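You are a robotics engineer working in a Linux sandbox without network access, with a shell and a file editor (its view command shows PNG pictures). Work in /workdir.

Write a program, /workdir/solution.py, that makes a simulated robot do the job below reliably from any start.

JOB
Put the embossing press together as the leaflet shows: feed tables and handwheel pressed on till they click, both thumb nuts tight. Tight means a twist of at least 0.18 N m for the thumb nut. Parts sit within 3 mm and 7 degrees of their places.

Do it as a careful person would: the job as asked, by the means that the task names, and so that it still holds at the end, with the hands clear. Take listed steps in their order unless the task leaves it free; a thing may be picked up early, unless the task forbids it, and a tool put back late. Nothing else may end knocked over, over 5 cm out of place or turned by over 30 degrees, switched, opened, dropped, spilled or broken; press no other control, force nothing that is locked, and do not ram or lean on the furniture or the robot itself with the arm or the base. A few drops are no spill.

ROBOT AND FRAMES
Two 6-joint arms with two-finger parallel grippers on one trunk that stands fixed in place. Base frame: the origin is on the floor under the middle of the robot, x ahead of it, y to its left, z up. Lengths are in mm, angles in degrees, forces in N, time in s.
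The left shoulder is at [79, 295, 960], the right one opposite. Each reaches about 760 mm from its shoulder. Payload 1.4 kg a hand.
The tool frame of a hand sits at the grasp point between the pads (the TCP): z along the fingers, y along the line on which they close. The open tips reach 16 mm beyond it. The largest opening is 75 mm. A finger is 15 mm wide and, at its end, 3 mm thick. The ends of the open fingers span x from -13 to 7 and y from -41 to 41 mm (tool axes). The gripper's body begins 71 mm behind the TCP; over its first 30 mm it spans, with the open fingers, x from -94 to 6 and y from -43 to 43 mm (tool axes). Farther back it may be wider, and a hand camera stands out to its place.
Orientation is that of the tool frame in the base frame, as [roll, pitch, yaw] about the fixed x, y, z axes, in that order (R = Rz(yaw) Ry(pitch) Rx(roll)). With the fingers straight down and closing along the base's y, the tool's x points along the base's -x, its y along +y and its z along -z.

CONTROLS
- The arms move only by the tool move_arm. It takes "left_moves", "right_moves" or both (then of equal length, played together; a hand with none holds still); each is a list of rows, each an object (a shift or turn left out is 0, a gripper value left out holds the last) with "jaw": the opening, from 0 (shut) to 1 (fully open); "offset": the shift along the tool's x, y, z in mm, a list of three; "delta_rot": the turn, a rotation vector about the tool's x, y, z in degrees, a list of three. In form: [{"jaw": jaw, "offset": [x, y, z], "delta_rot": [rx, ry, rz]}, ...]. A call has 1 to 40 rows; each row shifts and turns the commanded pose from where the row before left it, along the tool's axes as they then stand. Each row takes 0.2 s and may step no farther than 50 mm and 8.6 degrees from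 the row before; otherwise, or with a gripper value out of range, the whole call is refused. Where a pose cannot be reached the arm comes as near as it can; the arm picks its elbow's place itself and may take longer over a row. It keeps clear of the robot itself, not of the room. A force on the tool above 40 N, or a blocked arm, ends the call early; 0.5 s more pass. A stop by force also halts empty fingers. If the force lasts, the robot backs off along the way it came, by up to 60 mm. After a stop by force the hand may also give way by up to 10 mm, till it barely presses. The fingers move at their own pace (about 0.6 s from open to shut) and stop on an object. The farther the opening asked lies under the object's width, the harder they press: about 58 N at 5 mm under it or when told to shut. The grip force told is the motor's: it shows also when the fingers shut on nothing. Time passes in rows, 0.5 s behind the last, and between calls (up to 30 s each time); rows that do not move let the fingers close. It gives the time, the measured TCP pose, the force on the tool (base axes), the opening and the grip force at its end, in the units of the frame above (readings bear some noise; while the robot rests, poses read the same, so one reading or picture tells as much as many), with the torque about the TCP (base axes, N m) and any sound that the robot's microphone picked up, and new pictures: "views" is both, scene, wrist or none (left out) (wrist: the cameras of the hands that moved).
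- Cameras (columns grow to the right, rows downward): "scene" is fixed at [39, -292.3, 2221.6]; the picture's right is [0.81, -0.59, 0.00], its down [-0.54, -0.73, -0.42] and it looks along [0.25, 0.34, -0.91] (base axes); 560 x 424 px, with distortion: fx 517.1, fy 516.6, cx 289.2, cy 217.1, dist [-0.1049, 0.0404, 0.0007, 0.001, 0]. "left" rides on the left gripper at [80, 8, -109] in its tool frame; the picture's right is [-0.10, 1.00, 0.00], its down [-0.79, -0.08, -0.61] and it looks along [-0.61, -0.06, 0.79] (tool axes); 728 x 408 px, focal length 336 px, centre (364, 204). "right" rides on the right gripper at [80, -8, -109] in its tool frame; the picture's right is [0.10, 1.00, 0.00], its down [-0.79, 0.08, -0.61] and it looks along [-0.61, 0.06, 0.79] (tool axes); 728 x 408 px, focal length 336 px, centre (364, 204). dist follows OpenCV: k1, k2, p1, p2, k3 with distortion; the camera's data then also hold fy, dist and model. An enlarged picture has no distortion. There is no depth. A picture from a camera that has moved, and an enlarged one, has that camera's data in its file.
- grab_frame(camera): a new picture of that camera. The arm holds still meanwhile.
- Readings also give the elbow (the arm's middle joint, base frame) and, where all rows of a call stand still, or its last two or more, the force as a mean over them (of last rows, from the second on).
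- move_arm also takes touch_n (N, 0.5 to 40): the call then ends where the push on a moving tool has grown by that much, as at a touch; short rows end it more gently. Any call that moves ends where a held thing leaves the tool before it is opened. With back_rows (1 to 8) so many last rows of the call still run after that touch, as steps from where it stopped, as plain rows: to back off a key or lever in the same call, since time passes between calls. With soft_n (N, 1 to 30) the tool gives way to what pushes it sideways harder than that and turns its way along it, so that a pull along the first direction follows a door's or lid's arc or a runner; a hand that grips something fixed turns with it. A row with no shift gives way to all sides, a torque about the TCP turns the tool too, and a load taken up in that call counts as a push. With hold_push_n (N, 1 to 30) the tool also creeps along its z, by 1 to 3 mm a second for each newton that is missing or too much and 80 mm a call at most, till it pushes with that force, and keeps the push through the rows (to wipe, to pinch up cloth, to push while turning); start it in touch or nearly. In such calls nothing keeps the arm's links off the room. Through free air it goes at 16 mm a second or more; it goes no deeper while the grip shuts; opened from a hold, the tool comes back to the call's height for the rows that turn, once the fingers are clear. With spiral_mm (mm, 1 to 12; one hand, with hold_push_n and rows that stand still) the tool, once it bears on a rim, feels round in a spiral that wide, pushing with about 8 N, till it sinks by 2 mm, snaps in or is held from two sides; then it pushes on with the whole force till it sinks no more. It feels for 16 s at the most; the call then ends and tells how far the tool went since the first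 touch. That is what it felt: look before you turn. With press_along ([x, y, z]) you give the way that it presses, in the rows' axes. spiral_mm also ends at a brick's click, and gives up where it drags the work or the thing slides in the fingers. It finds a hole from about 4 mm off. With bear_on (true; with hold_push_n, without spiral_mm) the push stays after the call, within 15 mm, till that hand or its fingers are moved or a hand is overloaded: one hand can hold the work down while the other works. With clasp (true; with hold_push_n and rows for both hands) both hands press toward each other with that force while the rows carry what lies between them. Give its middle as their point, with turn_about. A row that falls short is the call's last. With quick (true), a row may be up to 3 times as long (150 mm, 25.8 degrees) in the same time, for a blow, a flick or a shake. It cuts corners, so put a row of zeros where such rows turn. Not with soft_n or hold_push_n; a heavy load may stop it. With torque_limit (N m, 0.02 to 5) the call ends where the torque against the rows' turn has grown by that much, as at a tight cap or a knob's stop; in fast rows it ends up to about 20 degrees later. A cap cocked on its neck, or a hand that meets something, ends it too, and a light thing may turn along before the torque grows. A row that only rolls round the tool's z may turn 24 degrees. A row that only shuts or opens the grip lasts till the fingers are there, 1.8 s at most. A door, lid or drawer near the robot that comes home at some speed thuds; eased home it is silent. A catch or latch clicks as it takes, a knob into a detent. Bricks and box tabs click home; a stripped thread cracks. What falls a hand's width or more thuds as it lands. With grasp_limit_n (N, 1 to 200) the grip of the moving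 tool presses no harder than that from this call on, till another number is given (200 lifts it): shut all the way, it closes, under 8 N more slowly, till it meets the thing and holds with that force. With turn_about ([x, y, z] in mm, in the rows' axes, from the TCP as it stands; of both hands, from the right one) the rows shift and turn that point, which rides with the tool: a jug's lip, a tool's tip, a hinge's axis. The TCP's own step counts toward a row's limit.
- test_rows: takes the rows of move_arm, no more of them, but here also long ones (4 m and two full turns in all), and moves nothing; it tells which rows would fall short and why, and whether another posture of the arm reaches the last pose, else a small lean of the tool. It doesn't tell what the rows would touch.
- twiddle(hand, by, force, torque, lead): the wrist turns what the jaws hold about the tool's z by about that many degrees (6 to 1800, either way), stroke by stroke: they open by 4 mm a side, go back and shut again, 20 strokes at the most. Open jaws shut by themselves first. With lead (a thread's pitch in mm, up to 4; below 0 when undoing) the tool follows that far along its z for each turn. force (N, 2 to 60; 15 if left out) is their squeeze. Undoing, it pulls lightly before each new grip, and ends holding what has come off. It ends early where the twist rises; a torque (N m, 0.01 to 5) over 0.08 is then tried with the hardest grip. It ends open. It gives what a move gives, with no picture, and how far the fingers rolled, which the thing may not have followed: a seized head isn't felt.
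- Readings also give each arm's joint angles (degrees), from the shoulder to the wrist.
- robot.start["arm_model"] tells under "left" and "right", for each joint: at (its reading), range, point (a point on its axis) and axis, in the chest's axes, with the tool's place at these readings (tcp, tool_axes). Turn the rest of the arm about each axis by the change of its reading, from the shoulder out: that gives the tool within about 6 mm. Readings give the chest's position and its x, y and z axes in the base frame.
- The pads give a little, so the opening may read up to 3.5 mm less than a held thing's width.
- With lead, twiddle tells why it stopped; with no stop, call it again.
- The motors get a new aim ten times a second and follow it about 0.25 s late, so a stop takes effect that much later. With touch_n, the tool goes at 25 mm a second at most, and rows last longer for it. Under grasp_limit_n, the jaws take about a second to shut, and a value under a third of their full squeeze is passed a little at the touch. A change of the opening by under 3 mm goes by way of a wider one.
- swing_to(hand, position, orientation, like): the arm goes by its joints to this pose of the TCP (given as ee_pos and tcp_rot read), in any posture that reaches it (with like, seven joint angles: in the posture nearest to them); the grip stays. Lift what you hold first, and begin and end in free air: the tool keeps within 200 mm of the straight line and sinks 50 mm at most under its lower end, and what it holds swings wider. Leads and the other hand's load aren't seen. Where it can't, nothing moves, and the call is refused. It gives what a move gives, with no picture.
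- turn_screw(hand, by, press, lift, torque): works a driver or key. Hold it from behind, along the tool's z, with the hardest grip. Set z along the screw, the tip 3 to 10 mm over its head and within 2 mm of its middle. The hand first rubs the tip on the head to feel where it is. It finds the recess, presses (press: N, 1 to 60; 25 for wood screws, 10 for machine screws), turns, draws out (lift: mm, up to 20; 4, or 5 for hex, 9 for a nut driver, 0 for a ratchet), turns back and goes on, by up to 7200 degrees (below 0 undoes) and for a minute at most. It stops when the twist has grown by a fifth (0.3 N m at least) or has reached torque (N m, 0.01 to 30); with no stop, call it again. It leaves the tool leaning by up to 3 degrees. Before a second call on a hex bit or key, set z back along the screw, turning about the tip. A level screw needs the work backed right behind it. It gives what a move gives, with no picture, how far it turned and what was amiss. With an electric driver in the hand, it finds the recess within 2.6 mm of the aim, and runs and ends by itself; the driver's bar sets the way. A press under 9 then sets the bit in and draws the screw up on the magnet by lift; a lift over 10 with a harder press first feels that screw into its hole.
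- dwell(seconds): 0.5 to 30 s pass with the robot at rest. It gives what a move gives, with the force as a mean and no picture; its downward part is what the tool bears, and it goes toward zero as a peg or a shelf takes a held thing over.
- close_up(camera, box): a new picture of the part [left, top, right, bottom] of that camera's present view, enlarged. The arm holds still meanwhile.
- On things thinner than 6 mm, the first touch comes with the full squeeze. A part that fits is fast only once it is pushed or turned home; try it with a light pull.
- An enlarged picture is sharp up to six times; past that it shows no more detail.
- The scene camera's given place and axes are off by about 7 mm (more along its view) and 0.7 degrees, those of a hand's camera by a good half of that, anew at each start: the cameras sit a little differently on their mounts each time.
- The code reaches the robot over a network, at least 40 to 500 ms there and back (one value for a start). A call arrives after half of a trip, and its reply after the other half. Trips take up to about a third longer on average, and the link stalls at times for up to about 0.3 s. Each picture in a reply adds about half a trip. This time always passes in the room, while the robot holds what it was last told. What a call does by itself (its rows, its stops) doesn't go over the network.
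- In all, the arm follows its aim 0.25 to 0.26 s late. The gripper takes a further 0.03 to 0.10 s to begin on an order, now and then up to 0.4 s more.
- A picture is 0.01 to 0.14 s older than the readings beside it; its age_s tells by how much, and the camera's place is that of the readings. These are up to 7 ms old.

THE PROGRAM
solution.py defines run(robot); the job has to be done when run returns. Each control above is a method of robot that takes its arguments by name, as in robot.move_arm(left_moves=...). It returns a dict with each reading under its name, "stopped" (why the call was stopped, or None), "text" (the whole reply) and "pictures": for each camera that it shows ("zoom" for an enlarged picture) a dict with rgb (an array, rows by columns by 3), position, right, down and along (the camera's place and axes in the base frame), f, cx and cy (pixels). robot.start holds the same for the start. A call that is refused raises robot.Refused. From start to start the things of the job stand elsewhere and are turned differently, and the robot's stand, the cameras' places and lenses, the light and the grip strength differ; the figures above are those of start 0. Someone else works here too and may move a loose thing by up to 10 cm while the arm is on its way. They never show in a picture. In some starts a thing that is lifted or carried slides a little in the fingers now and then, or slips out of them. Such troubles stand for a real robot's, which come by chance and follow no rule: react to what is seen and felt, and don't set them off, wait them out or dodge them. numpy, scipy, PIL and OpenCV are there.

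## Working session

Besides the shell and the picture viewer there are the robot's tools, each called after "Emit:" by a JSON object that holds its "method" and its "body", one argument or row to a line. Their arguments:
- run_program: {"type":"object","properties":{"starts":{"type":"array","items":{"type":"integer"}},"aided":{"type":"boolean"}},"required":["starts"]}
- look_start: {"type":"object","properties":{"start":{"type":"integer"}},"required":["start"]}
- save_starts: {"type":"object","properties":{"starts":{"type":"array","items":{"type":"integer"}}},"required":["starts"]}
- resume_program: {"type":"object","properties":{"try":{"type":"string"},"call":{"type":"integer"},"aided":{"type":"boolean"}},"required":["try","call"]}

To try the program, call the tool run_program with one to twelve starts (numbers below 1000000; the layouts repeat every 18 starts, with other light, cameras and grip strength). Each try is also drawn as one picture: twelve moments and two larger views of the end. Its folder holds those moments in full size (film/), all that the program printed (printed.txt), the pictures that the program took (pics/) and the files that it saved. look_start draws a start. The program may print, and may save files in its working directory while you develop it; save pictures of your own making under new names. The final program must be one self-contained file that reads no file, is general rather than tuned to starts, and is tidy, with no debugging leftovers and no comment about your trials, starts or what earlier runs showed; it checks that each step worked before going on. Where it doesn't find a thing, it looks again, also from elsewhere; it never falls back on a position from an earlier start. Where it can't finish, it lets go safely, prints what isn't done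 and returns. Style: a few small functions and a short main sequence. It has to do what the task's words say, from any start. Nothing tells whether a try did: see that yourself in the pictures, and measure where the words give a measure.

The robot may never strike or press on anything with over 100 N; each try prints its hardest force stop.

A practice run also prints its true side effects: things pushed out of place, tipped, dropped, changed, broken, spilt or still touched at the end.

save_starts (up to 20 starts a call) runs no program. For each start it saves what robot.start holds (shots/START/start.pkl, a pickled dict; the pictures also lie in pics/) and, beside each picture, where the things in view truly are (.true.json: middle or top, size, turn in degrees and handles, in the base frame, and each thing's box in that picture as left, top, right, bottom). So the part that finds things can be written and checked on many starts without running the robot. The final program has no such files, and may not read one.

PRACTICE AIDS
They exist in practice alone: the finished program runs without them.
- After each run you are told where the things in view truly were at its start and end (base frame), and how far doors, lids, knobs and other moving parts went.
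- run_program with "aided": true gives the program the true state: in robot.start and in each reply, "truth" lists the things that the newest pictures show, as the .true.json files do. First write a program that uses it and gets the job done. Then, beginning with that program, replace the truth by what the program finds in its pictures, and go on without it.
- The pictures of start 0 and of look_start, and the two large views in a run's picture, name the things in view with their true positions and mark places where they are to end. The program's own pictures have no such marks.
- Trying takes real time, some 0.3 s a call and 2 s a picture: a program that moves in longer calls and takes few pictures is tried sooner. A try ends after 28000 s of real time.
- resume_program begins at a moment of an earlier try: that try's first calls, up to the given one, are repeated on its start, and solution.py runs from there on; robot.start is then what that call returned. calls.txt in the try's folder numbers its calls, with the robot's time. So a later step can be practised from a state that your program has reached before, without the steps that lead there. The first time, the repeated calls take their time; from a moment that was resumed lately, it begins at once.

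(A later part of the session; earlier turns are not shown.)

Emit:
{"method": "run_program", "body": {
  "starts": [305,306,307,308,309,310,311,312,313,314,315,316]
}}

```text
start 305: the program ran to its end; ended at 1277 s after 627 calls; force stops 0; side effects: none; picture: runs/027_start305/film.png
truly, at the start (base frame, mm): press frame middle [430.0, -50.0, 814.0], turned -90.0 degrees; steel roller middle [401.0, 132.0, 780.0], turned 180.0 degrees; brass roller middle [466.0, 140.0, 780.0], turned 180.0 degrees; bearing block middle [494.0, -351.0, 770.0], turned -179.0 degrees; bearing block middle [488.0, 43.0, 775.0], turned -104.0 degrees; bridge bar middle [419.0, -414.0, 770.0], turned 92.0 degrees; feed table middle [311.0, 170.0, 781.0], turned 147.0 degrees; thumb nut middle [276.0, -210.0, 769.0], turned -131.0 degrees; feed table middle [303.0, 19.0, 781.0], turned 141.0 degrees; thumb nut middle [305.0, -369.0, 768.0], turned -156.0 degrees; handwheel middle [391.0, -295.0, 790.0], turned 180.0 degrees; grey kit board middle [395.0, -50.0, 765.0], turned -90.0 degrees; cutting plate middle [595.0, 131.0, 761.0], turned -85.0 degrees; rest block middle [470.0, -245.0, 773.0], turned -90.0 degrees; card blank middle [570.0, -430.0, 760.0], turned -93.0 degrees; card blank middle [580.0, -520.0, 760.0], turned -83.0 degrees
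truly, at the end (base frame, mm): press frame middle [353.0, -61.0, 814.0], turned -77.0 degrees; steel roller middle [355.0, -68.0, 798.0], turned -167.0 degrees; brass roller middle [353.0, -61.0, 827.0], turned 13.0 degrees; bearing block middle [364.0, -110.0, 812.0], turned 103.0 degrees; bearing block middle [342.0, -12.0, 812.0], turned -77.0 degrees; bridge bar middle [353.0, -62.0, 843.0], turned -78.0 degrees; feed table middle [317.0, -69.0, 796.0], turned 103.0 degrees; thumb nut middle [377.0, -107.0, 861.0], turned -37.0 degrees; feed table middle [389.0, -53.0, 796.0], turned 103.0 degrees; thumb nut middle [329.0, -15.0, 861.0], turned -13.0 degrees; handwheel middle [370.0, -134.0, 798.0], turned -167.0 degrees; press leaflet middle [430.0, 490.0, 893.0], turned -68.0 degrees; rest block middle [470.0, -245.0, 773.0], turned -90.0 degrees; card blank middle [570.0, -430.0, 760.0], turned -93.0 degrees; card blank middle [575.0, -345.0, 760.0], turned -86.0 degrees; card blank middle [580.0, -520.0, 760.0], turned -83.0 degrees
Trouble: the block is not where it was.
Trouble: the nut lies otherwise than it seemed.
The press is put together.

start 306: the program ran to its end; ended at 1337 s after 799 calls; force stops 0; side effects: none; picture: runs/027_start306/film.png
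truly, at the start (base frame, mm): press frame middle [480.0, 100.0, 814.0], turned -90.0 degrees; steel roller middle [451.0, 282.0, 780.0], turned 180.0 degrees; brass roller middle [516.0, 290.0, 780.0], turned 180.0 degrees; bearing block middle [398.0, -209.0, 769.0], turned 89.0 degrees; bearing block middle [546.0, 13.0, 775.0], turned 162.0 degrees; bridge bar middle [520.0, -95.0, 778.0], turned -90.0 degrees; feed table middle [315.0, 322.0, 779.0], turned 96.0 degrees; thumb nut middle [402.0, -53.0, 774.0], turned -73.0 degrees; feed table middle [375.0, 133.0, 781.0], turned -96.0 degrees; thumb nut middle [517.0, -195.0, 770.0], turned -1.0 degrees; handwheel middle [441.0, -145.0, 790.0], turned 180.0 degrees; grey kit board middle [445.0, 100.0, 765.0], turned -90.0 degrees; card blank middle [630.0, -370.0, 760.0], turned -83.0 degrees; cutting plate middle [645.0, 281.0, 761.0], turned -85.0 degrees; card blank middle [620.0, -280.0, 760.0], turned -93.0 degrees; rest block middle [520.0, -95.0, 773.0], turned -90.0 degrees
truly, at the end (base frame, mm): press frame middle [375.0, 63.0, 814.0], turned -75.0 degrees; steel roller middle [378.0, 55.0, 798.0], turned -165.0 degrees; brass roller middle [375.0, 63.0, 827.0], turned -165.0 degrees; bridge bar middle [376.0, 63.0, 843.0], turned -75.0 degrees; feed table middle [411.0, 73.0, 796.0], turned 105.0 degrees; thumb nut middle [401.0, 18.0, 861.0], turned 81.0 degrees; feed table middle [340.0, 53.0, 796.0], turned -76.0 degrees; thumb nut middle [349.0, 108.0, 861.0], turned 144.0 degrees; handwheel middle [396.0, -9.0, 798.0], turned -165.0 degrees; press leaflet middle [480.0, 640.0, 893.0], turned -68.0 degrees; card blank middle [630.0, -370.0, 760.0], turned -83.0 degrees; grey kit board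 middle [445.0, 100.0, 765.0], turned -90.0 degrees
The press is put together.

start 307: the program ran to its end; ended at 1761 s after 1053 calls; force stops 0; side effects: none; picture: runs/027_start307/film.png
truly, at the start (base frame, mm): press frame middle [501.0, 65.0, 813.0], turned 87.0 degrees; steel roller middle [401.0, 232.0, 780.0], turned 180.0 degrees; brass roller middle [466.0, 240.0, 780.0], turned 180.0 degrees; bearing block middle [306.0, 199.0, 775.0], turned 133.0 degrees; bearing block middle [398.0, -296.0, 769.0], turned -171.0 degrees; bridge bar middle [470.0, -145.0, 778.0], turned -90.0 degrees; feed table middle [290.0, 262.0, 781.0], turned 4.0 degrees; thumb nut middle [255.0, -175.0, 768.0], turned -112.0 degrees; feed table middle [313.0, 132.0, 781.0], turned 111.0 degrees; thumb nut middle [325.0, 67.0, 774.0], turned -22.0 degrees; handwheel middle [391.0, -195.0, 790.0], turned 180.0 degrees; rest block middle [470.0, -145.0, 773.0], turned -90.0 degrees; grey kit board middle [395.0, 50.0, 765.0], turned -90.0 degrees; tree die middle [567.0, -153.0, 764.0], turned -84.0 degrees; tag die middle [562.0, -99.0, 764.0], turned -98.0 degrees; cutting plate middle [595.0, 231.0, 761.0], turned -85.0 degrees
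truly, at the end (base frame, mm): press frame middle [405.0, 0.0, 814.0], turned 120.0 degrees; steel roller middle [401.0, 6.0, 798.0], turned 30.0 degrees; brass roller middle [406.0, 0.0, 827.0], turned -150.0 degrees; bearing block middle [380.0, 43.0, 812.0], turned 120.0 degrees; bearing block middle [431.0, -44.0, 812.0], turned -60.0 degrees; bridge bar middle [405.0, 0.0, 843.0], turned 120.0 degrees; feed table middle [373.0, -19.0, 796.0], turned -60.0 degrees; thumb nut middle [442.0, -37.0, 861.0], turned -53.0 degrees; feed table middle [437.0, 18.0, 796.0], turned 120.0 degrees; thumb nut middle [369.0, 36.0, 861.0], turned -21.0 degrees; handwheel middle [368.0, 64.0, 798.0], turned 30.0 degrees; press leaflet middle [430.0, 590.0, 893.0], turned -68.0 degrees; card blank middle [580.0, -420.0, 760.0], turned -83.0 degrees; card blank middle [570.0, -330.0, 760.0], turned -93.0 degrees; rest block middle [470.0, -145.0, 773.0], turned -90.0 degrees; card blank middle [575.0, -245.0, 760.0], turned -86.0 degrees
truly, parts that move: folded tape end turns from 0 (shut) to 90 (open) degrees: -0.1 at the start, -0.1 to -0.1 on the way, -0.1 at the end; calendar door turns from 0 (shut) to 115 (open) degrees: -0 at the start, -0 to -0 on the way, -0 at the end
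Trouble: no steel was found.
Trouble: no steel was found.
Trouble: the wheel can't be made out over the press.
Trouble: the wheel can't be made out over the press.
The press is put together.

start 308: the program ran to its end; ended at 1433 s after 723 calls; force stops 0; side effects: none; picture: runs/027_start308/film.png
truly, at the start (base frame, mm): press frame middle [590.0, -46.0, 814.0], turned -112.0 degrees; steel roller middle [551.0, 132.0, 780.0], turned 180.0 degrees; brass roller middle [616.0, 140.0, 780.0], turned 180.0 degrees; bearing block middle [456.0, -292.0, 775.0], turned -98.0 degrees; bearing block middle [465.0, -356.0, 771.0], turned -97.0 degrees; bridge bar middle [589.0, -368.0, 770.0], turned 157.0 degrees; feed table middle [469.0, 210.0, 781.0], turned -162.0 degrees; thumb nut middle [598.0, -177.0, 774.0], turned 55.0 degrees; feed table middle [419.0, -148.0, 779.0], turned 101.0 degrees; thumb nut middle [415.0, 53.0, 768.0], turned -160.0 degrees; handwheel middle [541.0, -295.0, 790.0], turned 180.0 degrees; press leaflet middle [580.0, 490.0, 893.0], turned -68.0 degrees; grey kit board middle [545.0, -50.0, 765.0], turned -90.0 degrees; rest block middle [620.0, -245.0, 773.0], turned -90.0 degrees; tag die middle [712.0, -199.0, 764.0], turned -98.0 degrees
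truly, at the end (base frame, mm): press frame middle [473.0, -84.0, 814.0], turned -76.0 degrees; steel roller middle [475.0, -91.0, 798.0], turned 14.0 degrees; brass roller middle [473.0, -83.0, 827.0], turned -166.0 degrees; bridge bar middle [474.0, -85.0, 843.0], turned 104.0 degrees; feed table middle [437.0, -93.0, 796.0], turned 104.0 degrees; thumb nut middle [498.0, -129.0, 861.0], turned 108.0 degrees; feed table middle [509.0, -75.0, 796.0], turned 104.0 degrees; thumb nut middle [448.0, -39.0, 861.0], turned -126.0 degrees; handwheel middle [491.0, -156.0, 798.0], turned -165.0 degrees; press leaflet middle [580.0, 490.0, 893.0], turned -68.0 degrees
Trouble: the block is not where it was.
The press is put together.

start 309: the program ran to its end; ended at 1519 s after 757 calls; force stops 0; side effects: none; picture: runs/027_start309/film.png
truly, at the start (base frame, mm): press frame middle [573.0, -43.0, 813.0], turned 3.0 degrees; steel roller middle [501.0, 132.0, 780.0], turned 180.0 degrees; brass roller middle [566.0, 140.0, 780.0], turned 180.0 degrees; bearing block middle [405.0, -380.0, 769.0], turned 170.0 degrees; bearing block middle [552.0, -349.0, 770.0], turned -113.0 degrees; bridge bar middle [570.0, -245.0, 778.0], turned -90.0 degrees; feed table middle [408.0, 102.0, 781.0], turned 43.0 degrees; thumb nut middle [369.0, -318.0, 768.0], turned -130.0 degrees; feed table middle [395.0, -69.0, 781.0], turned 174.0 degrees; thumb nut middle [601.0, -150.0, 774.0], turned 162.0 degrees; handwheel middle [491.0, -295.0, 790.0], turned 180.0 degrees; press leaflet middle [530.0, 490.0, 893.0], turned -68.0 degrees
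truly, at the end (base frame, mm): press frame middle [411.0, -103.0, 813.0], turned -80.0 degrees; steel roller middle [413.0, -110.0, 797.0], turned -168.0 degrees; brass roller middle [410.0, -102.0, 825.0], turned 9.0 degrees; bearing block middle [420.0, -152.0, 811.0], turned -79.0 degrees; bearing block middle [403.0, -53.0, 811.0], turned -80.0 degrees; bridge bar middle [410.0, -104.0, 842.0], turned -80.0 degrees; feed table middle [375.0, -109.0, 793.0], turned 100.0 degrees; thumb nut middle [388.0, -56.0, 859.0], turned 170.0 degrees; feed table middle [448.0, -96.0, 796.0], turned -80.0 degrees; thumb nut middle [432.0, -150.0, 860.0], turned 138.0 degrees; handwheel middle [424.0, -176.0, 797.0], turned -152.0 degrees; press leaflet middle [530.0, 490.0, 893.0], turned -68.0 degrees; rest block middle [568.0, -245.0, 773.0], turned -80.0 degrees
Trouble: the block is not where it was.
The press is put together.

start 310: the program ran to its end; ended at 1503 s after 631 calls; force stops 0; side effects: none; picture: runs/027_start310/film.png
truly, at the start (base frame, mm): press frame middle [445.0, -24.0, 814.0], turned -177.0 degrees; steel roller middle [401.0, 132.0, 780.0], turned 180.0 degrees; brass roller middle [466.0, 140.0, 780.0], turned 180.0 degrees; bearing block middle [262.0, -205.0, 769.0], turned -72.0 degrees; bearing block middle [306.0, -392.0, 769.0], turned 157.0 degrees; bridge bar middle [470.0, -245.0, 778.0], turned -90.0 degrees; feed table middle [295.0, 158.0, 781.0], turned 92.0 degrees; thumb nut middle [401.0, -414.0, 768.0], turned -96.0 degrees; feed table middle [273.0, -75.0, 780.0], turned -51.0 degrees; thumb nut middle [266.0, -269.0, 768.0], turned -98.0 degrees; handwheel middle [391.0, -295.0, 790.0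], turned 180.0 degrees; press leaflet middle [430.0, 490.0, 893.0], turned -68.0 degrees; grey kit board middle [395.0, -50.0, 765.0], turned -90.0 degrees; rest block middle [470.0, -245.0, 773.0], turned -90.0 degrees; tag die middle [562.0, -199.0, 764.0], turned -98.0 degrees; tree die middle [567.0, -253.0, 764.0], turned -84.0 degrees
truly, at the end (base frame, mm): press frame middle [425.0, -21.0, 814.0], turned -76.0 degrees; steel roller middle [426.0, -28.0, 798.0], turned 14.0 degrees; brass roller middle [425.0, -20.0, 827.0], turned -166.0 degrees; bearing block middle [437.0, -70.0, 812.0], turned -76.0 degrees; bearing block middle [413.0, 28.0, 812.0], turned 104.0 degrees; bridge bar middle [425.0, -20.0, 843.0], turned -76.0 degrees; feed table middle [389.0, -30.0, 796.0], turned -76.0 degrees; thumb nut middle [400.0, 24.0, 861.0], turned -9.0 degrees; feed table middle [461.0, -12.0, 796.0], turned -77.0 degrees; thumb nut middle [450.0, -66.0, 861.0], turned -12.0 degrees; handwheel middle [442.0, -93.0, 798.0], turned -166.0 degrees; press leaflet middle [430.0, 490.0, 893.0], turned -68.0 degrees; rest block middle [469.0, -245.0, 773.0], turned -90.0 degrees; card blank middle [570.0, -430.0, 760.0], turned -93.0 degrees; card blank middle [575.0, -345.0, 760.0], turned -86.0 degrees; card blank middle [580.0, -520.0, 760.0], turned -83.0 degrees
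truly, parts that move: calendar door turns from 0 (shut) to 115 (open) degrees: -0 at the start, -0 to -0 on the way, -0 at the end
The press is put together.

start 311: the program ran to its end; ended at 1633 s after 924 calls; force stops 0; side effects: none; picture: runs/027_start311/film.png
truly, at the start (base frame, mm): press frame middle [407.0, 69.0, 814.0], turned 80.0 degrees; steel roller middle [401.0, 232.0, 780.0], turned 180.0 degrees; brass roller middle [466.0, 240.0, 780.0], turned 180.0 degrees; bearing block middle [269.0, -161.0, 769.0], turned -74.0 degrees; bearing block middle [412.0, -37.0, 775.0], turned -171.0 degrees; bridge bar middle [470.0, -145.0, 778.0], turned -90.0 degrees; feed table middle [298.0, 307.0, 781.0], turned -39.0 degrees; thumb nut middle [262.0, -37.0, 768.0], turned -3.0 degrees; feed table middle [275.0, 156.0, 780.0], turned -163.0 degrees; thumb nut middle [350.0, -86.0, 774.0], turned 19.0 degrees; handwheel middle [391.0, -195.0, 790.0], turned 180.0 degrees; grey kit board middle [395.0, 50.0, 765.0], turned -90.0 degrees; rest block middle [470.0, -145.0, 773.0], turned -90.0 degrees; cutting plate middle [595.0, 231.0, 761.0], turned -85.0 degrees; tag die middle [562.0, -99.0, 764.0], turned -98.0 degrees; press leaflet middle [430.0, 590.0, 893.0], turned -68.0 degrees
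truly, at the end (base frame, mm): press frame middle [348.0, 56.0, 814.0], turned 119.0 degrees; steel roller middle [344.0, 62.0, 798.0], turned -150.0 degrees; brass roller middle [347.0, 56.0, 827.0], turned -151.0 degrees; bearing block middle [323.0, 99.0, 812.0], turned -61.0 degrees; bridge bar middle [348.0, 55.0, 843.0], turned 119.0 degrees; feed table middle [380.0, 74.0, 796.0], turned -61.0 degrees; thumb nut middle [311.0, 93.0, 861.0], turned 36.0 degrees; feed table middle [315.0, 37.0, 796.0], turned -61.0 degrees; thumb nut middle [384.0, 19.0, 861.0], turned 18.0 degrees; handwheel middle [311.0, 120.0, 798.0], turned 30.0 degrees; press leaflet middle [430.0, 590.0, 893.0], turned -68.0 degrees; card blank middle [580.0, -420.0, 760.0], turned -83.0 degrees; card blank middle [570.0, -330.0, 760.0], turned -93.0 degrees
Trouble: the nut does not go in.
The press is put together.

start 312: the program ran to its end; ended at 1118 s after 592 calls; force stops 0; side effects: none; picture: runs/027_start312/film.png
truly, at the start (base frame, mm): press frame middle [465.0, 30.0, 814.0], turned 51.0 degrees; steel roller middle [401.0, 232.0, 780.0], turned 180.0 degrees; brass roller middle [466.0, 240.0, 780.0], turned 180.0 degrees; bearing block middle [325.0, 103.0, 775.0], turned 132.0 degrees; bearing block middle [255.0, -1.0, 769.0], turned -173.0 degrees; bridge bar middle [470.0, -145.0, 778.0], turned -90.0 degrees; feed table middle [296.0, 212.0, 781.0], turned -74.0 degrees; thumb nut middle [392.0, -304.0, 768.0], turned 84.0 degrees; feed table middle [275.0, -80.0, 780.0], turned -92.0 degrees; thumb nut middle [324.0, -190.0, 774.0], turned 113.0 degrees; handwheel middle [391.0, -195.0, 790.0], turned 180.0 degrees; grey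 kit board middle [395.0, 50.0, 765.0], turned -90.0 degrees; rest block middle [470.0, -145.0, 773.0], turned -90.0 degrees; cutting plate middle [595.0, 231.0, 761.0], turned -85.0 degrees; tag die middle [562.0, -99.0, 764.0], turned -98.0 degrees; tree die middle [567.0, -153.0, 764.0], turned -84.0 degrees
truly, at the end (base frame, mm): press frame middle [384.0, 5.0, 814.0], turned -60.0 degrees; steel roller middle [388.0, -1.0, 798.0], turned -150.0 degrees; brass roller middle [383.0, 6.0, 827.0], turned -150.0 degrees; bearing block middle [409.0, -39.0, 812.0], turned 120.0 degrees; bearing block middle [359.0, 49.0, 812.0], turned -60.0 degrees; bridge bar middle [384.0, 5.0, 843.0], turned 119.0 degrees; feed table middle [416.0, 24.0, 796.0], turned -61.0 degrees; thumb nut middle [348.0, 42.0, 861.0], turned -171.0 degrees; feed table middle [352.0, -13.0, 796.0], turned 119.0 degrees; thumb nut middle [421.0, -31.0, 861.0], turned -173.0 degrees; handwheel middle [421.0, -59.0, 798.0], turned -150.0 degrees; press leaflet middle [430.0, 590.0, 893.0], turned -68.0 degrees; card blank middle [580.0, -420.0, 760.0], turned -83.0 degrees; card blank middle [570.0, -330.0, 760.0], turned -93.0 degrees; rest block middle [468.0, -146.0, 773.0], turned -89.0 degrees
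The press is put together.

start 313: the program ran to its end; ended at 1169 s after 627 calls; force stops 0; side effects: none; picture: runs/027_start313/film.png
truly, at the start (base frame, mm): press frame middle [562.0, 147.0, 812.0], turned -95.0 degrees; steel roller middle [451.0, 282.0, 780.0], turned 180.0 degrees; brass roller middle [516.0, 290.0, 780.0], turned -180.0 degrees; bearing block middle [392.0, 102.0, 775.0], turned 63.0 degrees; bearing block middle [541.0, -194.0, 770.0], turned 14.0 degrees; bridge bar middle [520.0, -95.0, 778.0], turned -90.0 degrees; feed table middle [324.0, 123.0, 780.0], turned 34.0 degrees; thumb nut middle [326.0, -163.0, 769.0], turned 162.0 degrees; feed table middle [345.0, 246.0, 781.0], turned -129.0 degrees; thumb nut middle [451.0, 176.0, 774.0], turned 86.0 degrees; handwheel middle [441.0, -145.0, 790.0], turned 180.0 degrees; grey kit board middle [445.0, 100.0, 765.0], turned -90.0 degrees; cutting plate middle [645.0, 281.0, 761.0], turned -85.0 degrees; card blank middle [630.0, -370.0, 760.0], turned -83.0 degrees; card blank middle [620.0, -280.0, 760.0], turned -93.0 degrees; rest block middle [520.0, -95.0, 773.0], turned -90.0 degrees
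truly, at the end (base frame, mm): press frame middle [386.0, 22.0, 814.0], turned 123.0 degrees; steel roller middle [381.0, 28.0, 798.0], turned 33.0 degrees; brass roller middle [386.0, 22.0, 827.0], turned 33.0 degrees; bearing block middle [359.0, 64.0, 812.0], turned 123.0 degrees; bearing block middle [414.0, -21.0, 812.0], turned -57.0 degrees; bridge bar middle [386.0, 21.0, 843.0], turned -57.0 degrees; feed table middle [355.0, 2.0, 796.0], turned 123.0 degrees; thumb nut middle [424.0, -13.0, 861.0], turned -108.0 degrees; feed table middle [417.0, 42.0, 796.0], turned -57.0 degrees; thumb nut middle [347.0, 56.0, 861.0], turned 158.0 degrees; handwheel middle [345.0, 85.0, 798.0], turned 33.0 degrees; press leaflet middle [480.0, 640.0, 893.0], turned -68.0 degrees; grey kit board middle [445.0, 100.0, 765.0], turned -90.0 degrees
The press is put together.

start 314: the program ran to its end; ended at 1465 s after 810 calls; force stops 0; side effects: none; picture: runs/027_start314/film.png
truly, at the start (base frame, mm): press frame middle [449.0, 24.0, 814.0], turned -18.0 degrees; steel roller middle [401.0, 232.0, 780.0], turned 180.0 degrees; brass roller middle [466.0, 240.0, 780.0], turned 180.0 degrees; bearing block middle [259.0, -26.0, 769.0], turned 88.0 degrees; bearing block middle [272.0, -148.0, 770.0], turned 67.0 degrees; bridge bar middle [435.0, -291.0, 770.0], turned -161.0 degrees; feed table middle [294.0, 320.0, 781.0], turned 3.0 degrees; thumb nut middle [345.0, -104.0, 774.0], turned 109.0 degrees; feed table middle [274.0, 75.0, 780.0], turned 26.0 degrees; thumb nut middle [317.0, -234.0, 774.0], turned 58.0 degrees; handwheel middle [391.0, -195.0, 790.0], turned 180.0 degrees; grey kit board middle [395.0, 50.0,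 765.0], turned -90.0 degrees; rest block middle [470.0, -145.0, 773.0], turned -90.0 degrees; tag die middle [562.0, -99.0, 764.0], turned -98.0 degrees; tree die middle [567.0, -153.0, 764.0], turned -84.0 degrees; die tray middle [590.0, -125.0, 765.0], turned -87.0 degrees
truly, at the end (base frame, mm): press frame middle [406.0, -4.0, 814.0], turned -44.0 degrees; steel roller middle [411.0, -10.0, 798.0], turned 46.0 degrees; brass roller middle [405.0, -3.0, 827.0], turned 46.0 degrees; bearing block middle [370.0, 31.0, 812.0], turned -44.0 degrees; bridge bar middle [406.0, -5.0, 843.0], turned 135.0 degrees; feed table middle [432.0, 22.0, 796.0], turned -45.0 degrees; thumb nut middle [361.0, 21.0, 861.0], turned -97.0 degrees; feed table middle [380.0, -31.0, 796.0], turned 136.0 degrees; thumb nut middle [451.0, -30.0, 861.0], turned 25.0 degrees; handwheel middle [459.0, -57.0, 798.0], turned -134.0 degrees; press leaflet middle [430.0, 590.0, 893.0], turned -68.0 degrees; card blank middle [580.0, -420.0, 760.0], turned -83.0 degrees; card blank middle [570.0, -330.0, 760.0], turned -93.0 degrees; rest block middle [470.0, -145.0, 773.0], turned -90.0 degrees; card blank middle [575.0, -245.0, 760.0], turned -86.0 degrees
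Trouble: the press frame was not made out.
Trouble: the nut lies otherwise than it seemed.
The press is put together.

start 315: the program ran to its end; ended at 1457 s after 701 calls; force stops 0; side effects: none; picture: runs/027_start315/film.png
truly, at the start (base frame, mm): press frame middle [530.0, -112.0, 813.0], turned -177.0 degrees; steel roller middle [451.0, 82.0, 780.0], turned 180.0 degrees; brass roller middle [516.0, 90.0, 780.0], turned 180.0 degrees; bearing block middle [320.0, -345.0, 769.0], turned 62.0 degrees; bearing block middle [383.0, -221.0, 775.0], turned 89.0 degrees; bridge bar middle [520.0, -295.0, 778.0], turned -90.0 degrees; feed table middle [377.0, 135.0, 781.0], turned -93.0 degrees; thumb nut middle [340.0, -238.0, 774.0], turned 74.0 degrees; feed table middle [417.0, -148.0, 781.0], turned -119.0 degrees; thumb nut middle [329.0, -87.0, 772.0], turned -119.0 degrees; handwheel middle [441.0, -345.0, 790.0], turned 180.0 degrees; press leaflet middle [480.0, 440.0, 893.0], turned -68.0 degrees; rest block middle [520.0, -295.0, 773.0], turned -90.0 degrees; grey kit board middle [445.0, -100.0, 765.0], turned -90.0 degrees; tag die middle [612.0, -249.0, 764.0], turned -98.0 degrees; tree die middle [617.0, -303.0, 764.0], turned -84.0 degrees
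truly, at the end (base frame, mm): press frame middle [449.0, -87.0, 814.0], turned -76.0 degrees; steel roller middle [451.0, -94.0, 798.0], turned -166.0 degrees; brass roller middle [449.0, -86.0, 827.0], turned -166.0 degrees; bearing block middle [460.0, -135.0, 812.0], turned 104.0 degrees; bridge bar middle [449.0, -86.0, 843.0], turned -76.0 degrees; feed table middle [485.0, -78.0, 796.0], turned -76.0 degrees; thumb nut middle [474.0, -132.0, 861.0], turned -13.0 degrees; feed table middle [413.0, -96.0, 796.0], turned -76.0 degrees; thumb nut middle [424.0, -42.0, 861.0], turned 145.0 degrees; handwheel middle [467.0, -159.0, 798.0], turned -166.0 degrees; press leaflet middle [480.0, 440.0, 893.0], turned -68.0 degrees; rest block middle [517.0, -295.0, 773.0], turned -90.0 degrees
The press is put together.

start 316: the program ran to its end; ended at 1554 s after 834 calls; force stops 0; side effects: none; picture: runs/027_start316/film.png
truly, at the start (base frame, mm): press frame middle [514.0, 89.0, 814.0], turned 47.0 degrees; steel roller middle [451.0, 282.0, 780.0], turned 180.0 degrees; brass roller middle [516.0, 290.0, 780.0], turned 180.0 degrees; bearing block middle [307.0, 150.0, 769.0], turned 62.0 degrees; bearing block middle [311.0, 56.0, 769.0], turned 165.0 degrees; bridge bar middle [520.0, -95.0, 778.0], turned -90.0 degrees; feed table middle [357.0, 343.0, 781.0], turned -57.0 degrees; thumb nut middle [389.0, -192.0, 771.0], turned 68.0 degrees; feed table middle [318.0, 224.0, 779.0], turned -99.0 degrees; thumb nut middle [490.0, -241.0, 768.0], turned -78.0 degrees; handwheel middle [441.0, -145.0, 790.0], turned 180.0 degrees; grey kit board middle [445.0, 100.0, 765.0], turned -90.0 degrees; card blank middle [630.0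, -370.0, 760.0], turned -83.0 degrees; card blank middle [620.0, -280.0, 760.0], turned -93.0 degrees; cutting plate middle [645.0, 281.0, 761.0], turned -85.0 degrees; rest block middle [520.0, -95.0, 773.0], turned -90.0 degrees
truly, at the end (base frame, mm): press frame middle [370.0, -37.0, 814.0], turned 119.0 degrees; steel roller middle [366.0, -31.0, 798.0], turned 29.0 degrees; brass roller middle [370.0, -36.0, 826.0], turned -151.0 degrees; bearing block middle [346.0, 7.0, 812.0], turned 119.0 degrees; bearing block middle [395.0, -82.0, 812.0], turned 119.0 degrees; bridge bar middle [370.0, -38.0, 843.0], turned 119.0 degrees; feed table middle [402.0, -20.0, 796.0], turned -61.0 degrees; thumb nut middle [406.0, -75.0, 861.0], turned -109.0 degrees; feed table middle [338.0, -55.0, 796.0], turned 119.0 degrees; thumb nut middle [334.0, 0.0, 861.0], turned 5.0 degrees; handwheel middle [334.0, 27.0, 798.0], turned 29.0 degrees; press leaflet middle [480.0, 640.0, 893.0], turned -68.0 degrees
Trouble: the block does not go in.
Trouble: the block does not go in.
The press is put together.
```

```bash
cd /workdir; ls runs/027_start309 runs/027_start309/film; cat runs/027_start309/printed.txt; tail -40 runs/027_start309/calls.txt | cut -c1-220
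```

```text
runs/027_start309:
calls.txt
film
film.png
pics
printed.txt
solution.py

runs/027_start309/film:
00_0s.png
01_47s.png
02_91s.png
03_131s.png
04_216s.png
05_341s.png
06_533s.png
07_695s.png
08_862s.png
09_1014s.png
10_1252s.png
11_1519s.png
Trouble: the block is not where it was.
The press is put together.
718 1451.4 s move_arm
719 1452.6 s move_arm
720 1453.8 s move_arm
721 1455.0 s move_arm
722 1456.2 s move_arm
723 1457.3 s move_arm
724 1458.6 s move_arm
725 1459.8 s move_arm
726 1461.0 s move_arm
727 1462.5 s move_arm
728 1464.9 s move_arm
729 1473.9 s move_arm
730 1476.7 s move_arm
731 1477.7 s swing_to
732 1479.2 s move_arm
733 1481.2 s move_arm
734 1481.5 s close_up
735 1484.2 s move_arm
736 1485.7 s move_arm
737 1487.3 s move_arm
738 1489.3 s move_arm
739 1491.3 s move_arm
740 1492.3 s swing_to
741 1492.6 s close_up
742 1494.4 s move_arm
743 1495.4 s swing_to
744 1497.0 s move_arm
745 1499.0 s move_arm
746 1499.3 s close_up
747 1501.8 s move_arm
748 1502.0 s close_up
749 1504.9 s move_arm
750 1506.0 s move_arm
751 1507.4 s move_arm
752 1509.0 s move_arm
753 1511.4 s move_arm
754 1513.1 s dwell
755 1514.9 s move_arm
756 1518.3 s move_arm
757 1519.2 s swing_to
```

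View /workdir/runs/027_start309/film.png

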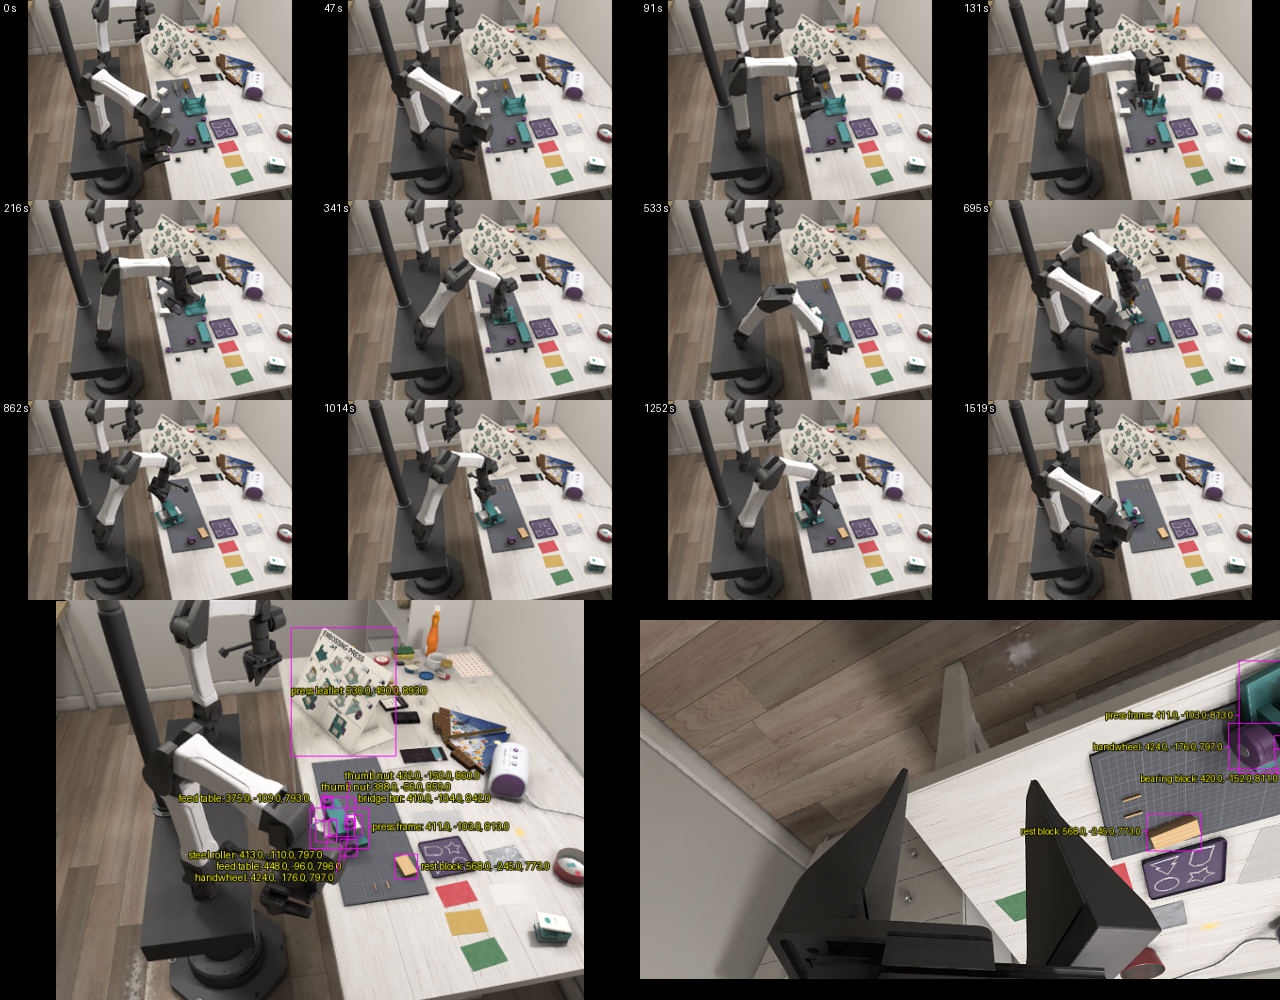

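```bash
cd /workdir; ls runs/027_start309/pics | grep png | tail -14; cat dev/m.py; cat src/80_fitting.py
```

```text
692_zoom.png
699_zoom.png
705_zoom.png
711_zoom.png
718_zoom.png
724_zoom.png
730_zoom.png
736_zoom.png
767_zoom.png
774_zoom.png
799_zoom.png
806_zoom.png
811_zoom.png
813_zoom.png
#!/usr/bin/env python3
"""montage: m.py out cols scale [rot] files..."""
import sys,cv2,numpy as np,os
out,cols,sc=sys.argv[1],int(sys.argv[2]),float(sys.argv[3]); fs=sys.argv[4:]
rot=fs[0]=='rot'
if rot: fs=fs[1:]
ims=[]
for f in fs:
    crop=None
    if '@' in f: f,c=f.split('@'); crop=[int(x) for x in c.split(',')]
    im=cv2.imread(f)
    if crop: im=im[crop[1]:crop[3],crop[0]:crop[2]]
    if rot: im=im[::-1,::-1].copy()
    im=cv2.resize(im,None,fx=sc,fy=sc,interpolation=cv2.INTER_CUBIC if sc>1 else cv2.INTER_AREA)
    cv2.putText(im,os.path.basename(f)[:-4],(3,14),0,0.5,(0,0,255),1); ims.append(im)
H=max(i.shape[0] for i in ims);W=max(i.shape[1] for i in ims)
M=np.zeros((H*((len(ims)+cols-1)//cols),W*cols,3),np.uint8)
for k,i in enumerate(ims): M[k//cols*H:k//cols*H+i.shape[0],k%cols*W:k%cols*W+i.shape[1]]=i
cv2.imwrite(out,M)


# ---------------------------------------------------------------- putting parts in

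TIGHT = 0.42        # N m as read at the wrist, whose own friction is up to 0.1
LIGHT_GRIP = 8      # N: enough to run a nut down, too little to strip it
OVER_TABLES = 47.5  # mm up the frame; fingertips that open lower down would prise the feed tables off
PRESSING_HEIGHT = 20.2      # of a grasp over a feed table's seat, at which the fingertips are on its top
# Strokes of the inner finger against a block's flange or on the roller's barrel: opening, depth and outward reach.
SETTLING = [(28, 0, 6), (28, 0, 7), (50, 7, -6), (28, 1, 8), (50, 9, -8), (28, 1, 8), (28, 2, 9)]
ASIDE = [(0, 0), (1.2, 0), (-1.2, 0), (0, 1.2), (0, -1.2), (2.4, 0), (-2.4, 0), (0, 0)]


class Fitting:
    """A part on its way into its seat."""

    def __init__(self, scene, move):
        self.scene, self.hand, self.part, self.grasp, self.seat = scene, move.hand, move.part, move.grasp, move.seat
        self.kind, self.surroundings = KINDS[self.part.kind], scene.press
        self.level = 0      # how high over its seat the part stands once it is let go

    @property
    def way(self):
        return self.scene.frame.T[:3, :3] @ self.kind.way

    @property
    def outward(self):
        return self.scene.frame.T[:3, 0] * np.sign(self.seat[0, 3])

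    @property
    def at_hand(self):
        return apart(self.hand.pose, self.place(0))[0] < 70

    def place(self, height):
        """The part's pose at a height over its seat."""
        return moved(self.scene.frame.T @ self.seat, self.way * height)

    def tool(self, height):
        return self.place(height) @ inv(self.part.grip)

    def height(self, T=None):
        """How far a pose, or else the held part, is from the seat along the way in."""
        return gap(self.hand.pose @ self.part.grip if T is None else T, self.place(0))[:3] @ self.way

    def gauge(self, reach=5):
        """Measure in one picture how the part sits in the fingers and where the press stands."""
        scene, hand, shape = self.scene, self.hand, self.part.shape
        press, held, axes = [(scene.press, scene.frame.T)], hand.pose @ self.part.grip, hand.pose[:3, :3]
        view = hand.look(np.vstack([apply(held, shape.corners), apply(scene.frame.T, box(-60, 60, -50, 50, 12, 70))]), reach)
        starts = [(0, 0, 0), (2.5, 2, 0), (-2.5, -2, 0), (2, -2.5, 0), (-2, 2.5, 0)] + [(0, 0, 7), (0, 0, -7)] * (reach > 8)
        found = best(fit(view, shape, nudge(held, np.r_[axes @ (x, 0, z), axes[:, 1] * np.radians(tilt)]), (3, 1, 3, 1.5, 6, 2.5),
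                         axes, press, (8, 4, 2, 1.2), expected=held) for x, z, tilt in starts)
        frame = locate(view, scene.press, scene.frame.T, reach, [(shape, found.T)])
        if found.score < 0.4 or frame.score < 0.4:
            raise Trouble(f"the {self.part.kind} can't be made out over the press")
        self.part.grip, scene.frame.T = inv(hand.pose) @ found.T, frame.T

    def approach(self):
        """Bring the part to just short of the press, with a look on the way down."""
        def short():
            return moved(self.tool(self.kind.entry + 13), UP * 25 * (1 - self.way[2]))

        self.hand.travel(self.hand.raised(short()))
        found = self.scene.sight_press(self.hand, 18)[1]
        if found.count > 300 and found.score > SURE + 0.05:
            self.scene.frame.T = found.T
        elif found.count > 300 and found.score < SURE - 0.05:
            refind_press(self.scene, self.hand)
            self.scene.make_way_for(self.hand)
        self.hand.descend(short())
        self.gauge(18)
        if self.hand.margin(self.tool(self.kind.release), STRETCHED) < 0:
            raise Trouble(f"the {self.part.kind} has shifted in the fingers")

    def hover(self, goal):
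        """Come to a pose that depends on the measurements, until these agree."""
        for _ in range(3):
            self.hand.land(goal(), 3, self.way, up=6)
            self.gauge()
            miss = gap(goal(), self.hand.pose)[:3]
            if np.linalg.norm(miss - self.way * (miss @ self.way)) < 1:
                return

    def back_out(self, height):
        if height > self.height():
            self.hand.glide([moved(self.hand.pose, self.way * (height - self.height()))], 4)

    def peck(self):
        """Lower the part lightly, a little to one side each time that it meets the rim. Yields each time that it is in."""
        for ahead, across in ASIDE:
            y = self.hand.pose[:3, 1]
            aside = ahead * np.cross(self.way, y) + across * y
            self.hover(lambda: moved(self.tool(self.kind.entry + 2.5), aside))
            self.hand.glide([moved(self.tool(self.kind.sunk - 3), aside)], 2, push=-1.5 * self.way)
            if self.height() < self.kind.sunk:
                yield
            self.back_out(self.kind.entry + 3)
        raise Trouble(f"the {self.part.kind} does not go in")

    def press(self):
        """Push harder and harder until it clicks."""
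        here = self.hand.pose
        for force in (3, 6, 9, 13, 18):
            if not self.hand.clicked:
                self.hand.glide([here] * 3, push=-force * self.way, rest=1)

    def holds(self):
        """Pull lightly; tells whether the press holds the part."""
        here = self.hand.pose
        self.hand.glide([moved(here, 4 * self.way)], 2, push=1.5 * self.way, rest=1)
        return gap(self.hand.pose, here)[:3] @ self.way < 2.5

    def draw_out(self):
        """Take the held part clear of the press; tells whether it came."""
        if apart(self.hand.pose, self.tool(0))[0] < self.kind.entry + 8:
            if self.hand.clicked or self.holds():
                return False
            self.back_out(self.kind.entry + 13)
        return True

    def release(self):
        """Let go in the press. The steel roller slides the last way down its slots by itself."""
        self.level = self.height() * (self.part.kind == "nut")
        let_go(self.hand, min(75, self.grasp.width + self.kind.slack), borne=self.part.kind != "steel")

    def sight(self, reach, doubt=(2, 2, 3, 2, 2, 2), closely=False):
        """Look at the press and at the part that has been let go in it. Gives its pose if it shows."""
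        scene, focus = self.scene, self.seat[:3, 3] + box(-35, 35, -35, 35, -40, 15)
        view, frame = scene.sight_press(self.hand, reach, focus if closely else None)
        if frame.score > 0.4 and frame.count > 150:
            scene.frame.T = frame.T
        screens = [(self.surroundings, scene.frame.T)]
        found = best(fit(view, self.part.shape, self.place(self.level + up) @ twist, doubt, screens=screens)
                     for up, twist in product((0, 3), self.kind.twists))
        return found.T if found.score > 0.4 and found.count > 40 else None

    def sightings(self):
        """The poses in which the part shows, from where the hand is and then from other sides."""
        seen = False
        for yaw in (None, -70, 0, 70):
            if yaw is None or self.scene.visit(self.hand, self.place(0)[:3, 3], yaw * self.hand.sign, 260):
                T = self.sight(5 if self.at_hand else 18, closely=self.part.kind == "block")
                if T is not None:
                    self.part.T, seen = T, True
                    yield T
        if not seen:
            raise Lost(self.part, f"the {self.part.kind} is not in the press")

    def verdicts(self):
        """For one sighting after another, whether the part sits level in its place."""
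        for T in self.sightings():
            slope = np.degrees(abs(T[:3, 0] @ self.way))
            yield apart(T, self.place(0))[0] < 3.3 and slope < (1.5 if self.part.kind in ("steel", "brass") else 5)


def insert_table(job):
    next(job.peck())
    job.release()


def press_table(job):
    """Press it home from above with the fingertips."""
    hand, top = job.hand, job.place(PRESSING_HEIGHT) @ job.grasp.T
    hand.jaws(6)
    hand.descend(moved(top, UP * 4), tries=2, tolerance=1.5)
    hand.glide([top], 2)
    job.press()
    hand.glide([moved(top, UP * 20)], 4)


def click_table(job):
    for _ in range(2):
        if not job.hand.clicked:
            press_table(job)
    if not job.hand.clicked:
        next(job.sightings())
        raise Misfit("the feed table does not click")


def secure_tables(scene):
    """Press the feed tables home again if one has been heard to pop off. Tells whether all clicks hold."""
    def sound():
        return sum(hand.clicks for hand in scene.hands) >= sum(part.kind in ("table", "wheel") for part in scene.seated)

    for part in scene.seated:
        if part.kind == "table" and not sound():
            top = Part("table", scene.frame.T @ part.seat @ shift(z=PRESSING_HEIGHT))
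            move = plan_move(top, working_grasps("table"), top.T @ np.array(HALF_TURNS), dict.fromkeys(scene.hands, 0),
                             [0 * UP, HOVER * UP], scene.obstacles())
            if move.hand:
                move.seat = inv(scene.frame.T) @ move.goal @ shift(z=-PRESSING_HEIGHT)
                job, move.hand.heard = Fitting(scene, move), ""
                scene.make_way_for(job.hand)
                job.hand.descend(moved(move.goal @ move.grasp.T, UP * 20), 60)
                job.sight(18)
                press_table(job)
    return sound()


def insert_roller(job):
    """Lead it in with its near end low, so that its collars find their way between the uprights."""
    def dipped(height, back, degrees=6):
        T = job.place(height)
        near = T[:3, 0] * np.sign(T[:3, 0] @ job.hand.pose[:3, 0])
        end = T[:3, 3] + 43 * near
        return pose(end - back * near) @ spin(np.cross(UP, near) * np.radians(degrees)) @ pose(-end) @ job.tool(height)

    entry = job.kind.entry
    for _ in range(3):
        job.hover(lambda: dipped(entry + 2, 3))
        job.hand.glide([dipped(entry - 8, 3), dipped(entry - 9, -2.5)], 2)
        job.hand.glide([dipped(entry - 20, -2, 4), job.tool(job.kind.release + 1)], 4)
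        job.gauge()
        if job.height() < job.kind.release + 6 and apart(job.hand.pose, job.tool(0))[1] < 4:
            if job.part.kind == "steel":
                job.hand.glide([job.tool(job.height())] * 2)
                tips = apply(inv(job.scene.frame.T) @ job.hand.pose, FINGERTIPS)[:, 2].min()
                job.back_out(job.height() + OVER_TABLES - tips)
            return job.release()
        job.back_out(entry + 6)
    raise Trouble(f"the {job.part.kind} roller does not go in")


def lower_in(job):
    for _ in job.peck():
        job.hand.glide([job.tool(job.kind.release)], 4)
        if job.height() < job.kind.release + 4:
            return


def insert_block(job):
    """Let it go at the outer end of its play, clear of the steel roller's collar."""
    lower_in(job)
    job.hand.glide([moved(job.tool(job.kind.release), 1.5 * job.outward)] * 2, 1.5, push=job.outward)
    job.release()


def insert_bridge(job):
    lower_in(job)
    job.release()


def confirm(job):
    """See that a part that nothing holds sits in its place."""
    if not any(islice(job.verdicts(), 2)):
        raise Misfit(f"the {job.part.kind} does not sit right")


def nudge_block(job, opening, lower, reach):
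    hand = job.hand
    if not job.at_hand:
        hand.descend(job.place(job.kind.release + 30) @ job.grasp.T, opening)
        job.sight(18)
    tool = job.place(job.kind.release) @ job.grasp.T
    low = moved(tool, -lower * UP)
    hand.jaws(opening)
    hand.descend(tool, tries=2, side=1)
    hand.glide([low, moved(low, reach * job.outward)], 1.5, rest=1)
    hand.glide([moved(tool, min(reach, 0) * job.outward + up * UP) for up in (0, 25)], 3)


def settle_block(job):
    """Until it shows level from two sides, nudge it off the steel roller's collar or draw the roller from under it."""
    for nudging in SETTLING:
        level = job.verdicts()
        if next(level) and (next(level, True) or next(level, True)):
            return
        nudge_block(job, *nudging)
    raise Trouble("the bearing block stands cocked")


def start_nut(job):
    """Turn it on its stud until the thread has taken it."""
    hand = job.hand
    for _ in job.peck():
        on_stud = job.place(job.height())
        tools = np.array([on_stud @ turn("z", -yaw) @ inv(job.part.grip) for yaw in np.arange(0, 300, 7.5)])
        tools = list(tools[:max(2, np.argmax(hand.margin(tools, STRETCHED) < 5))])
        hand.glide(tools[1:], 20, 8, push=-1.5 * UP, rest=1)
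        here = hand.pose
        if job.holds():
            hand.glide([here] * 2)
            job.level = job.height()
            job.part.T, job.part.grip, hand.held = hand.pose @ job.part.grip, None, None
            return
        hand.glide([moved(here, 8 * UP)])
        hand.glide([moved(T, 8 * UP) for T in tools[::-1]], 20, 8)


def wind_back(job):
    """Open, go back to the start of a stroke and look how high the nut stands. Gives the stroke."""
    hand, opening = job.hand, job.grasp.width + job.kind.slack
    if apart(hand.pose, job.place(job.level))[0] > 25:
        job.level = job.height(next(job.sightings()))
        hand.descend(nut_stroke(job)[0], opening)
    hand.jaws(opening)
    tools = nut_stroke(job)
    hand.glide([T for T in tools[::-1] if hand.solve(T)[5] < hand.q[5]] or tools[:1], 20, 8)
    hand.trim += 0.5 * (hand.solve(tools[0]) - hand.q)
    T = job.sight(8, (0.5, 0.5, 3, 2, 2, 10), closely=True)
    if T is None:
        raise Trouble("the thumb nut does not show on its stud")
    job.level, job.part.T = job.height(T), T
    return nut_stroke(job)


def nut_stroke(job):
    tools = stroke(job.hand, job.place(job.level))
    if len(tools) < 4:
        raise Trouble("the thumb nut is out of reach")
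    return tools


def tighten(job):
    """Turn slowly with the full grip; tells whether the twist came up."""
    hand, stud = job.hand, job.place(0)
    hand.jaws(0)
    T, lead = hand.pose, joints(hand.aim, hand.shoulder) - hand.q
    while hand.margin(T, STRETCHED) > 3 and apart(T, hand.pose)[1] < 10:
        degrees = np.clip((TIGHT + 0.05 - hand.torque[2]) / np.radians(STIFFNESS[5] / 1000), 0.7, 2.5)
        T = stud @ turn("z", -degrees) @ inv(stud) @ T
        hand.follow([tool_pose(hand.solve(T) + lead, hand.shoulder)], rest=1)
        if hand.torque[2] > TIGHT:
            hand.glide([hand.pose] * 2)
            return True
    return False


def drive_nut(job):
    """Run it down with a light grip, stroke by stroke, and tighten it by measure."""
    hand = job.hand
    for _ in range(30):
        before, tools = job.level, wind_back(job)
        hand.glide(tools[:1] * 2)
        if before - job.level > 0.3 or job.level > 2:
            hand.jaws(0, LIGHT_GRIP)
            with suppress(Trouble):     # the fingers slip round a nut that is down
                hand.glide(tools[1:], 20, 8, push=-UP, rest=1)
        elif tighten(job):
            hand.jaws(job.grasp.width + job.kind.slack)
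            return hand.glide([moved(hand.pose, 30 * UP)], 4)
    raise Trouble("the thumb nut does not get tight")


def retighten(job):
    """Try the first nut once more, since the bridge may settle under it while the other is tightened."""
    job.scene.make_way_for(job.hand)
    job.scene.visit(job.hand, job.place(0)[:3, 3], 0, 260)
    drive_nut(job)
    return True


def insert_wheel(job):
    """Slide it onto the stub and push until it clicks."""
    for _ in job.peck():
        job.hand.glide([job.tool(0)], 2)
        job.press()
        if job.hand.clicked:
            return job.release()


def confirm_click(job):
    if not job.hand.clicked:
        raise Lost(job.part, f"the {job.part.kind} has not clicked")
```

```bash
cd /workdir; cat src/90_main.py
```

```text
# ---------------------------------------------------------------- the job

@dataclass
class Step:
    """A step of the leaflet: `insert` ends with the part let go in the press, `finish` makes sure of it."""
    title: str
    kind: str
    insert: Callable
    finish: Callable
    seats: list


def both(seat):
    return [seat, turn("z", 180) @ seat]


STEPS = [Step("feed tables", "table", insert_table, click_table, both(shift(0, 37.1, 27.5))),
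         Step("steel roller", "steel", insert_roller, confirm, [shift(z=30.2)]),
         Step("bearing blocks", "block", insert_block, settle_block, both(shift(50, 0, 44.7))),
         Step("brass roller", "brass", insert_roller, confirm, [shift(z=59.2)]),
         Step("bridge bar", "bridge", insert_bridge, confirm, [shift(z=77.2)]),
         Step("thumb nuts", "nut", start_nut, drive_nut, both(shift(50, 13.5, 95.2))),
         Step("handwheel", "wheel", insert_wheel, confirm_click, [shift(75, 0, 30.2)])]


def free_seats(scene, step):
    return [seat for seat in step.seats if all(apart(seat, part.seat)[0] > 5 for part in scene.seated)]


def install(scene, step):
    """One move: a part goes into a free seat, or to where it can be taken better. Tells whether it is in."""
    if not scene.job:
        move = choose(scene, step.kind, free_seats(scene, step))
        lift(move.hand, pick(scene, move))
        if move.seat is None:
            put_down(move.hand, move.goal)
            return False
        scene.job = Fitting(scene, move)
        scene.job.approach()
        step.insert(scene.job)
    step.finish(scene.job)
    scene.seat(scene.job.part, scene.job.seat)
    scene.done.append(scene.job)
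    scene.job = None
    return True


def free_hand(scene, hand):
    """Let go of whatever a hand holds, where it is safe, and lift the hand clear."""
    hand.note(hand.robot.dwell(seconds=0.5))
    part = hand.held
    if part is scene.frame:
        set_frame_down(scene, hand)
    elif part and hand.empty:
        part.T, part.grip, hand.held = hand.pose @ part.grip, None, None
        if not scene.job or apart(part.T, scene.job.place(0))[0] > 80:
            scene.forget(part)
    elif part and scene.job and not scene.job.draw_out():
        scene.job.release()
    elif part:
        scene.job = None
        lay_down(scene, hand)
    elif hand.squeeze > 3:
        hand.jaws(hand.width + 14)
    hand.rise()


def recover(scene):
    """Get back to a state that is known."""
    trouble, hand = scene.trouble, min(scene.hands, key=lambda hand: hand.parked)
    where = hand.pose[:3, 3]
    if isinstance(trouble, Misfit):
        scene.job = None
    if isinstance(trouble, Lost):
        scene.forget(trouble.part)
    for arm in scene.hands:
        free_hand(scene, arm)
    if scene.frame.T is not None:
        refind_press(scene, hand)
        scene.search(where)
    scene.trouble = None


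def persist(scene, action, tries):
    """Repeat an action until it reports that its work is done, with a recovery after each trouble."""
    for _ in range(tries):
        try:
            if scene.trouble:
                recover(scene)
            if action():
                return True
        except Exception as trouble:
            print(f"Trouble: {trouble}.")
            scene.trouble = trouble
    return False


def withdraw(scene):
    for hand in scene.hands:
        for _ in range(3):
            with suppress(Exception):
                if not hand.parked:
                    free_hand(scene, hand)
                    hand.park()


def carry_out(scene, step):
    """Do a step of the leaflet; tells whether it and all before it hold."""
    for _ in step.seats:
        if step.kind in ("table", "steel"):
            persist(scene, lambda: position_frame(scene), 9)
        if not persist(scene, lambda: install(scene, step), 14):
            return False
    if step.kind == "nut" and not persist(scene, lambda: retighten(scene.done[-2]), 3):
        print("The first thumb nut could not be tried again.")
    return persist(scene, lambda: secure_tables(scene), 3)


def run(robot):
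    scene, todo = Scene(robot), list(STEPS)
    if persist(scene, scene.survey, 4) and persist(scene, scene.take_stock, 3):
        while todo and carry_out(scene, todo[0]):
            todo.pop(0)
    withdraw(scene)
    print(f"Not done: {', '.join(step.title for step in todo)}." if todo else "The press is put together.")
```

```bash
cd /workdir; P=runs/027_start309/pics; python3 dev/m.py /tmp/a.png 2 0.9 $P/799_zoom.png $P/806_zoom.png $P/811_zoom.png $P/813_zoom.png
```

```text
(no output)
```

View /tmp/a.png

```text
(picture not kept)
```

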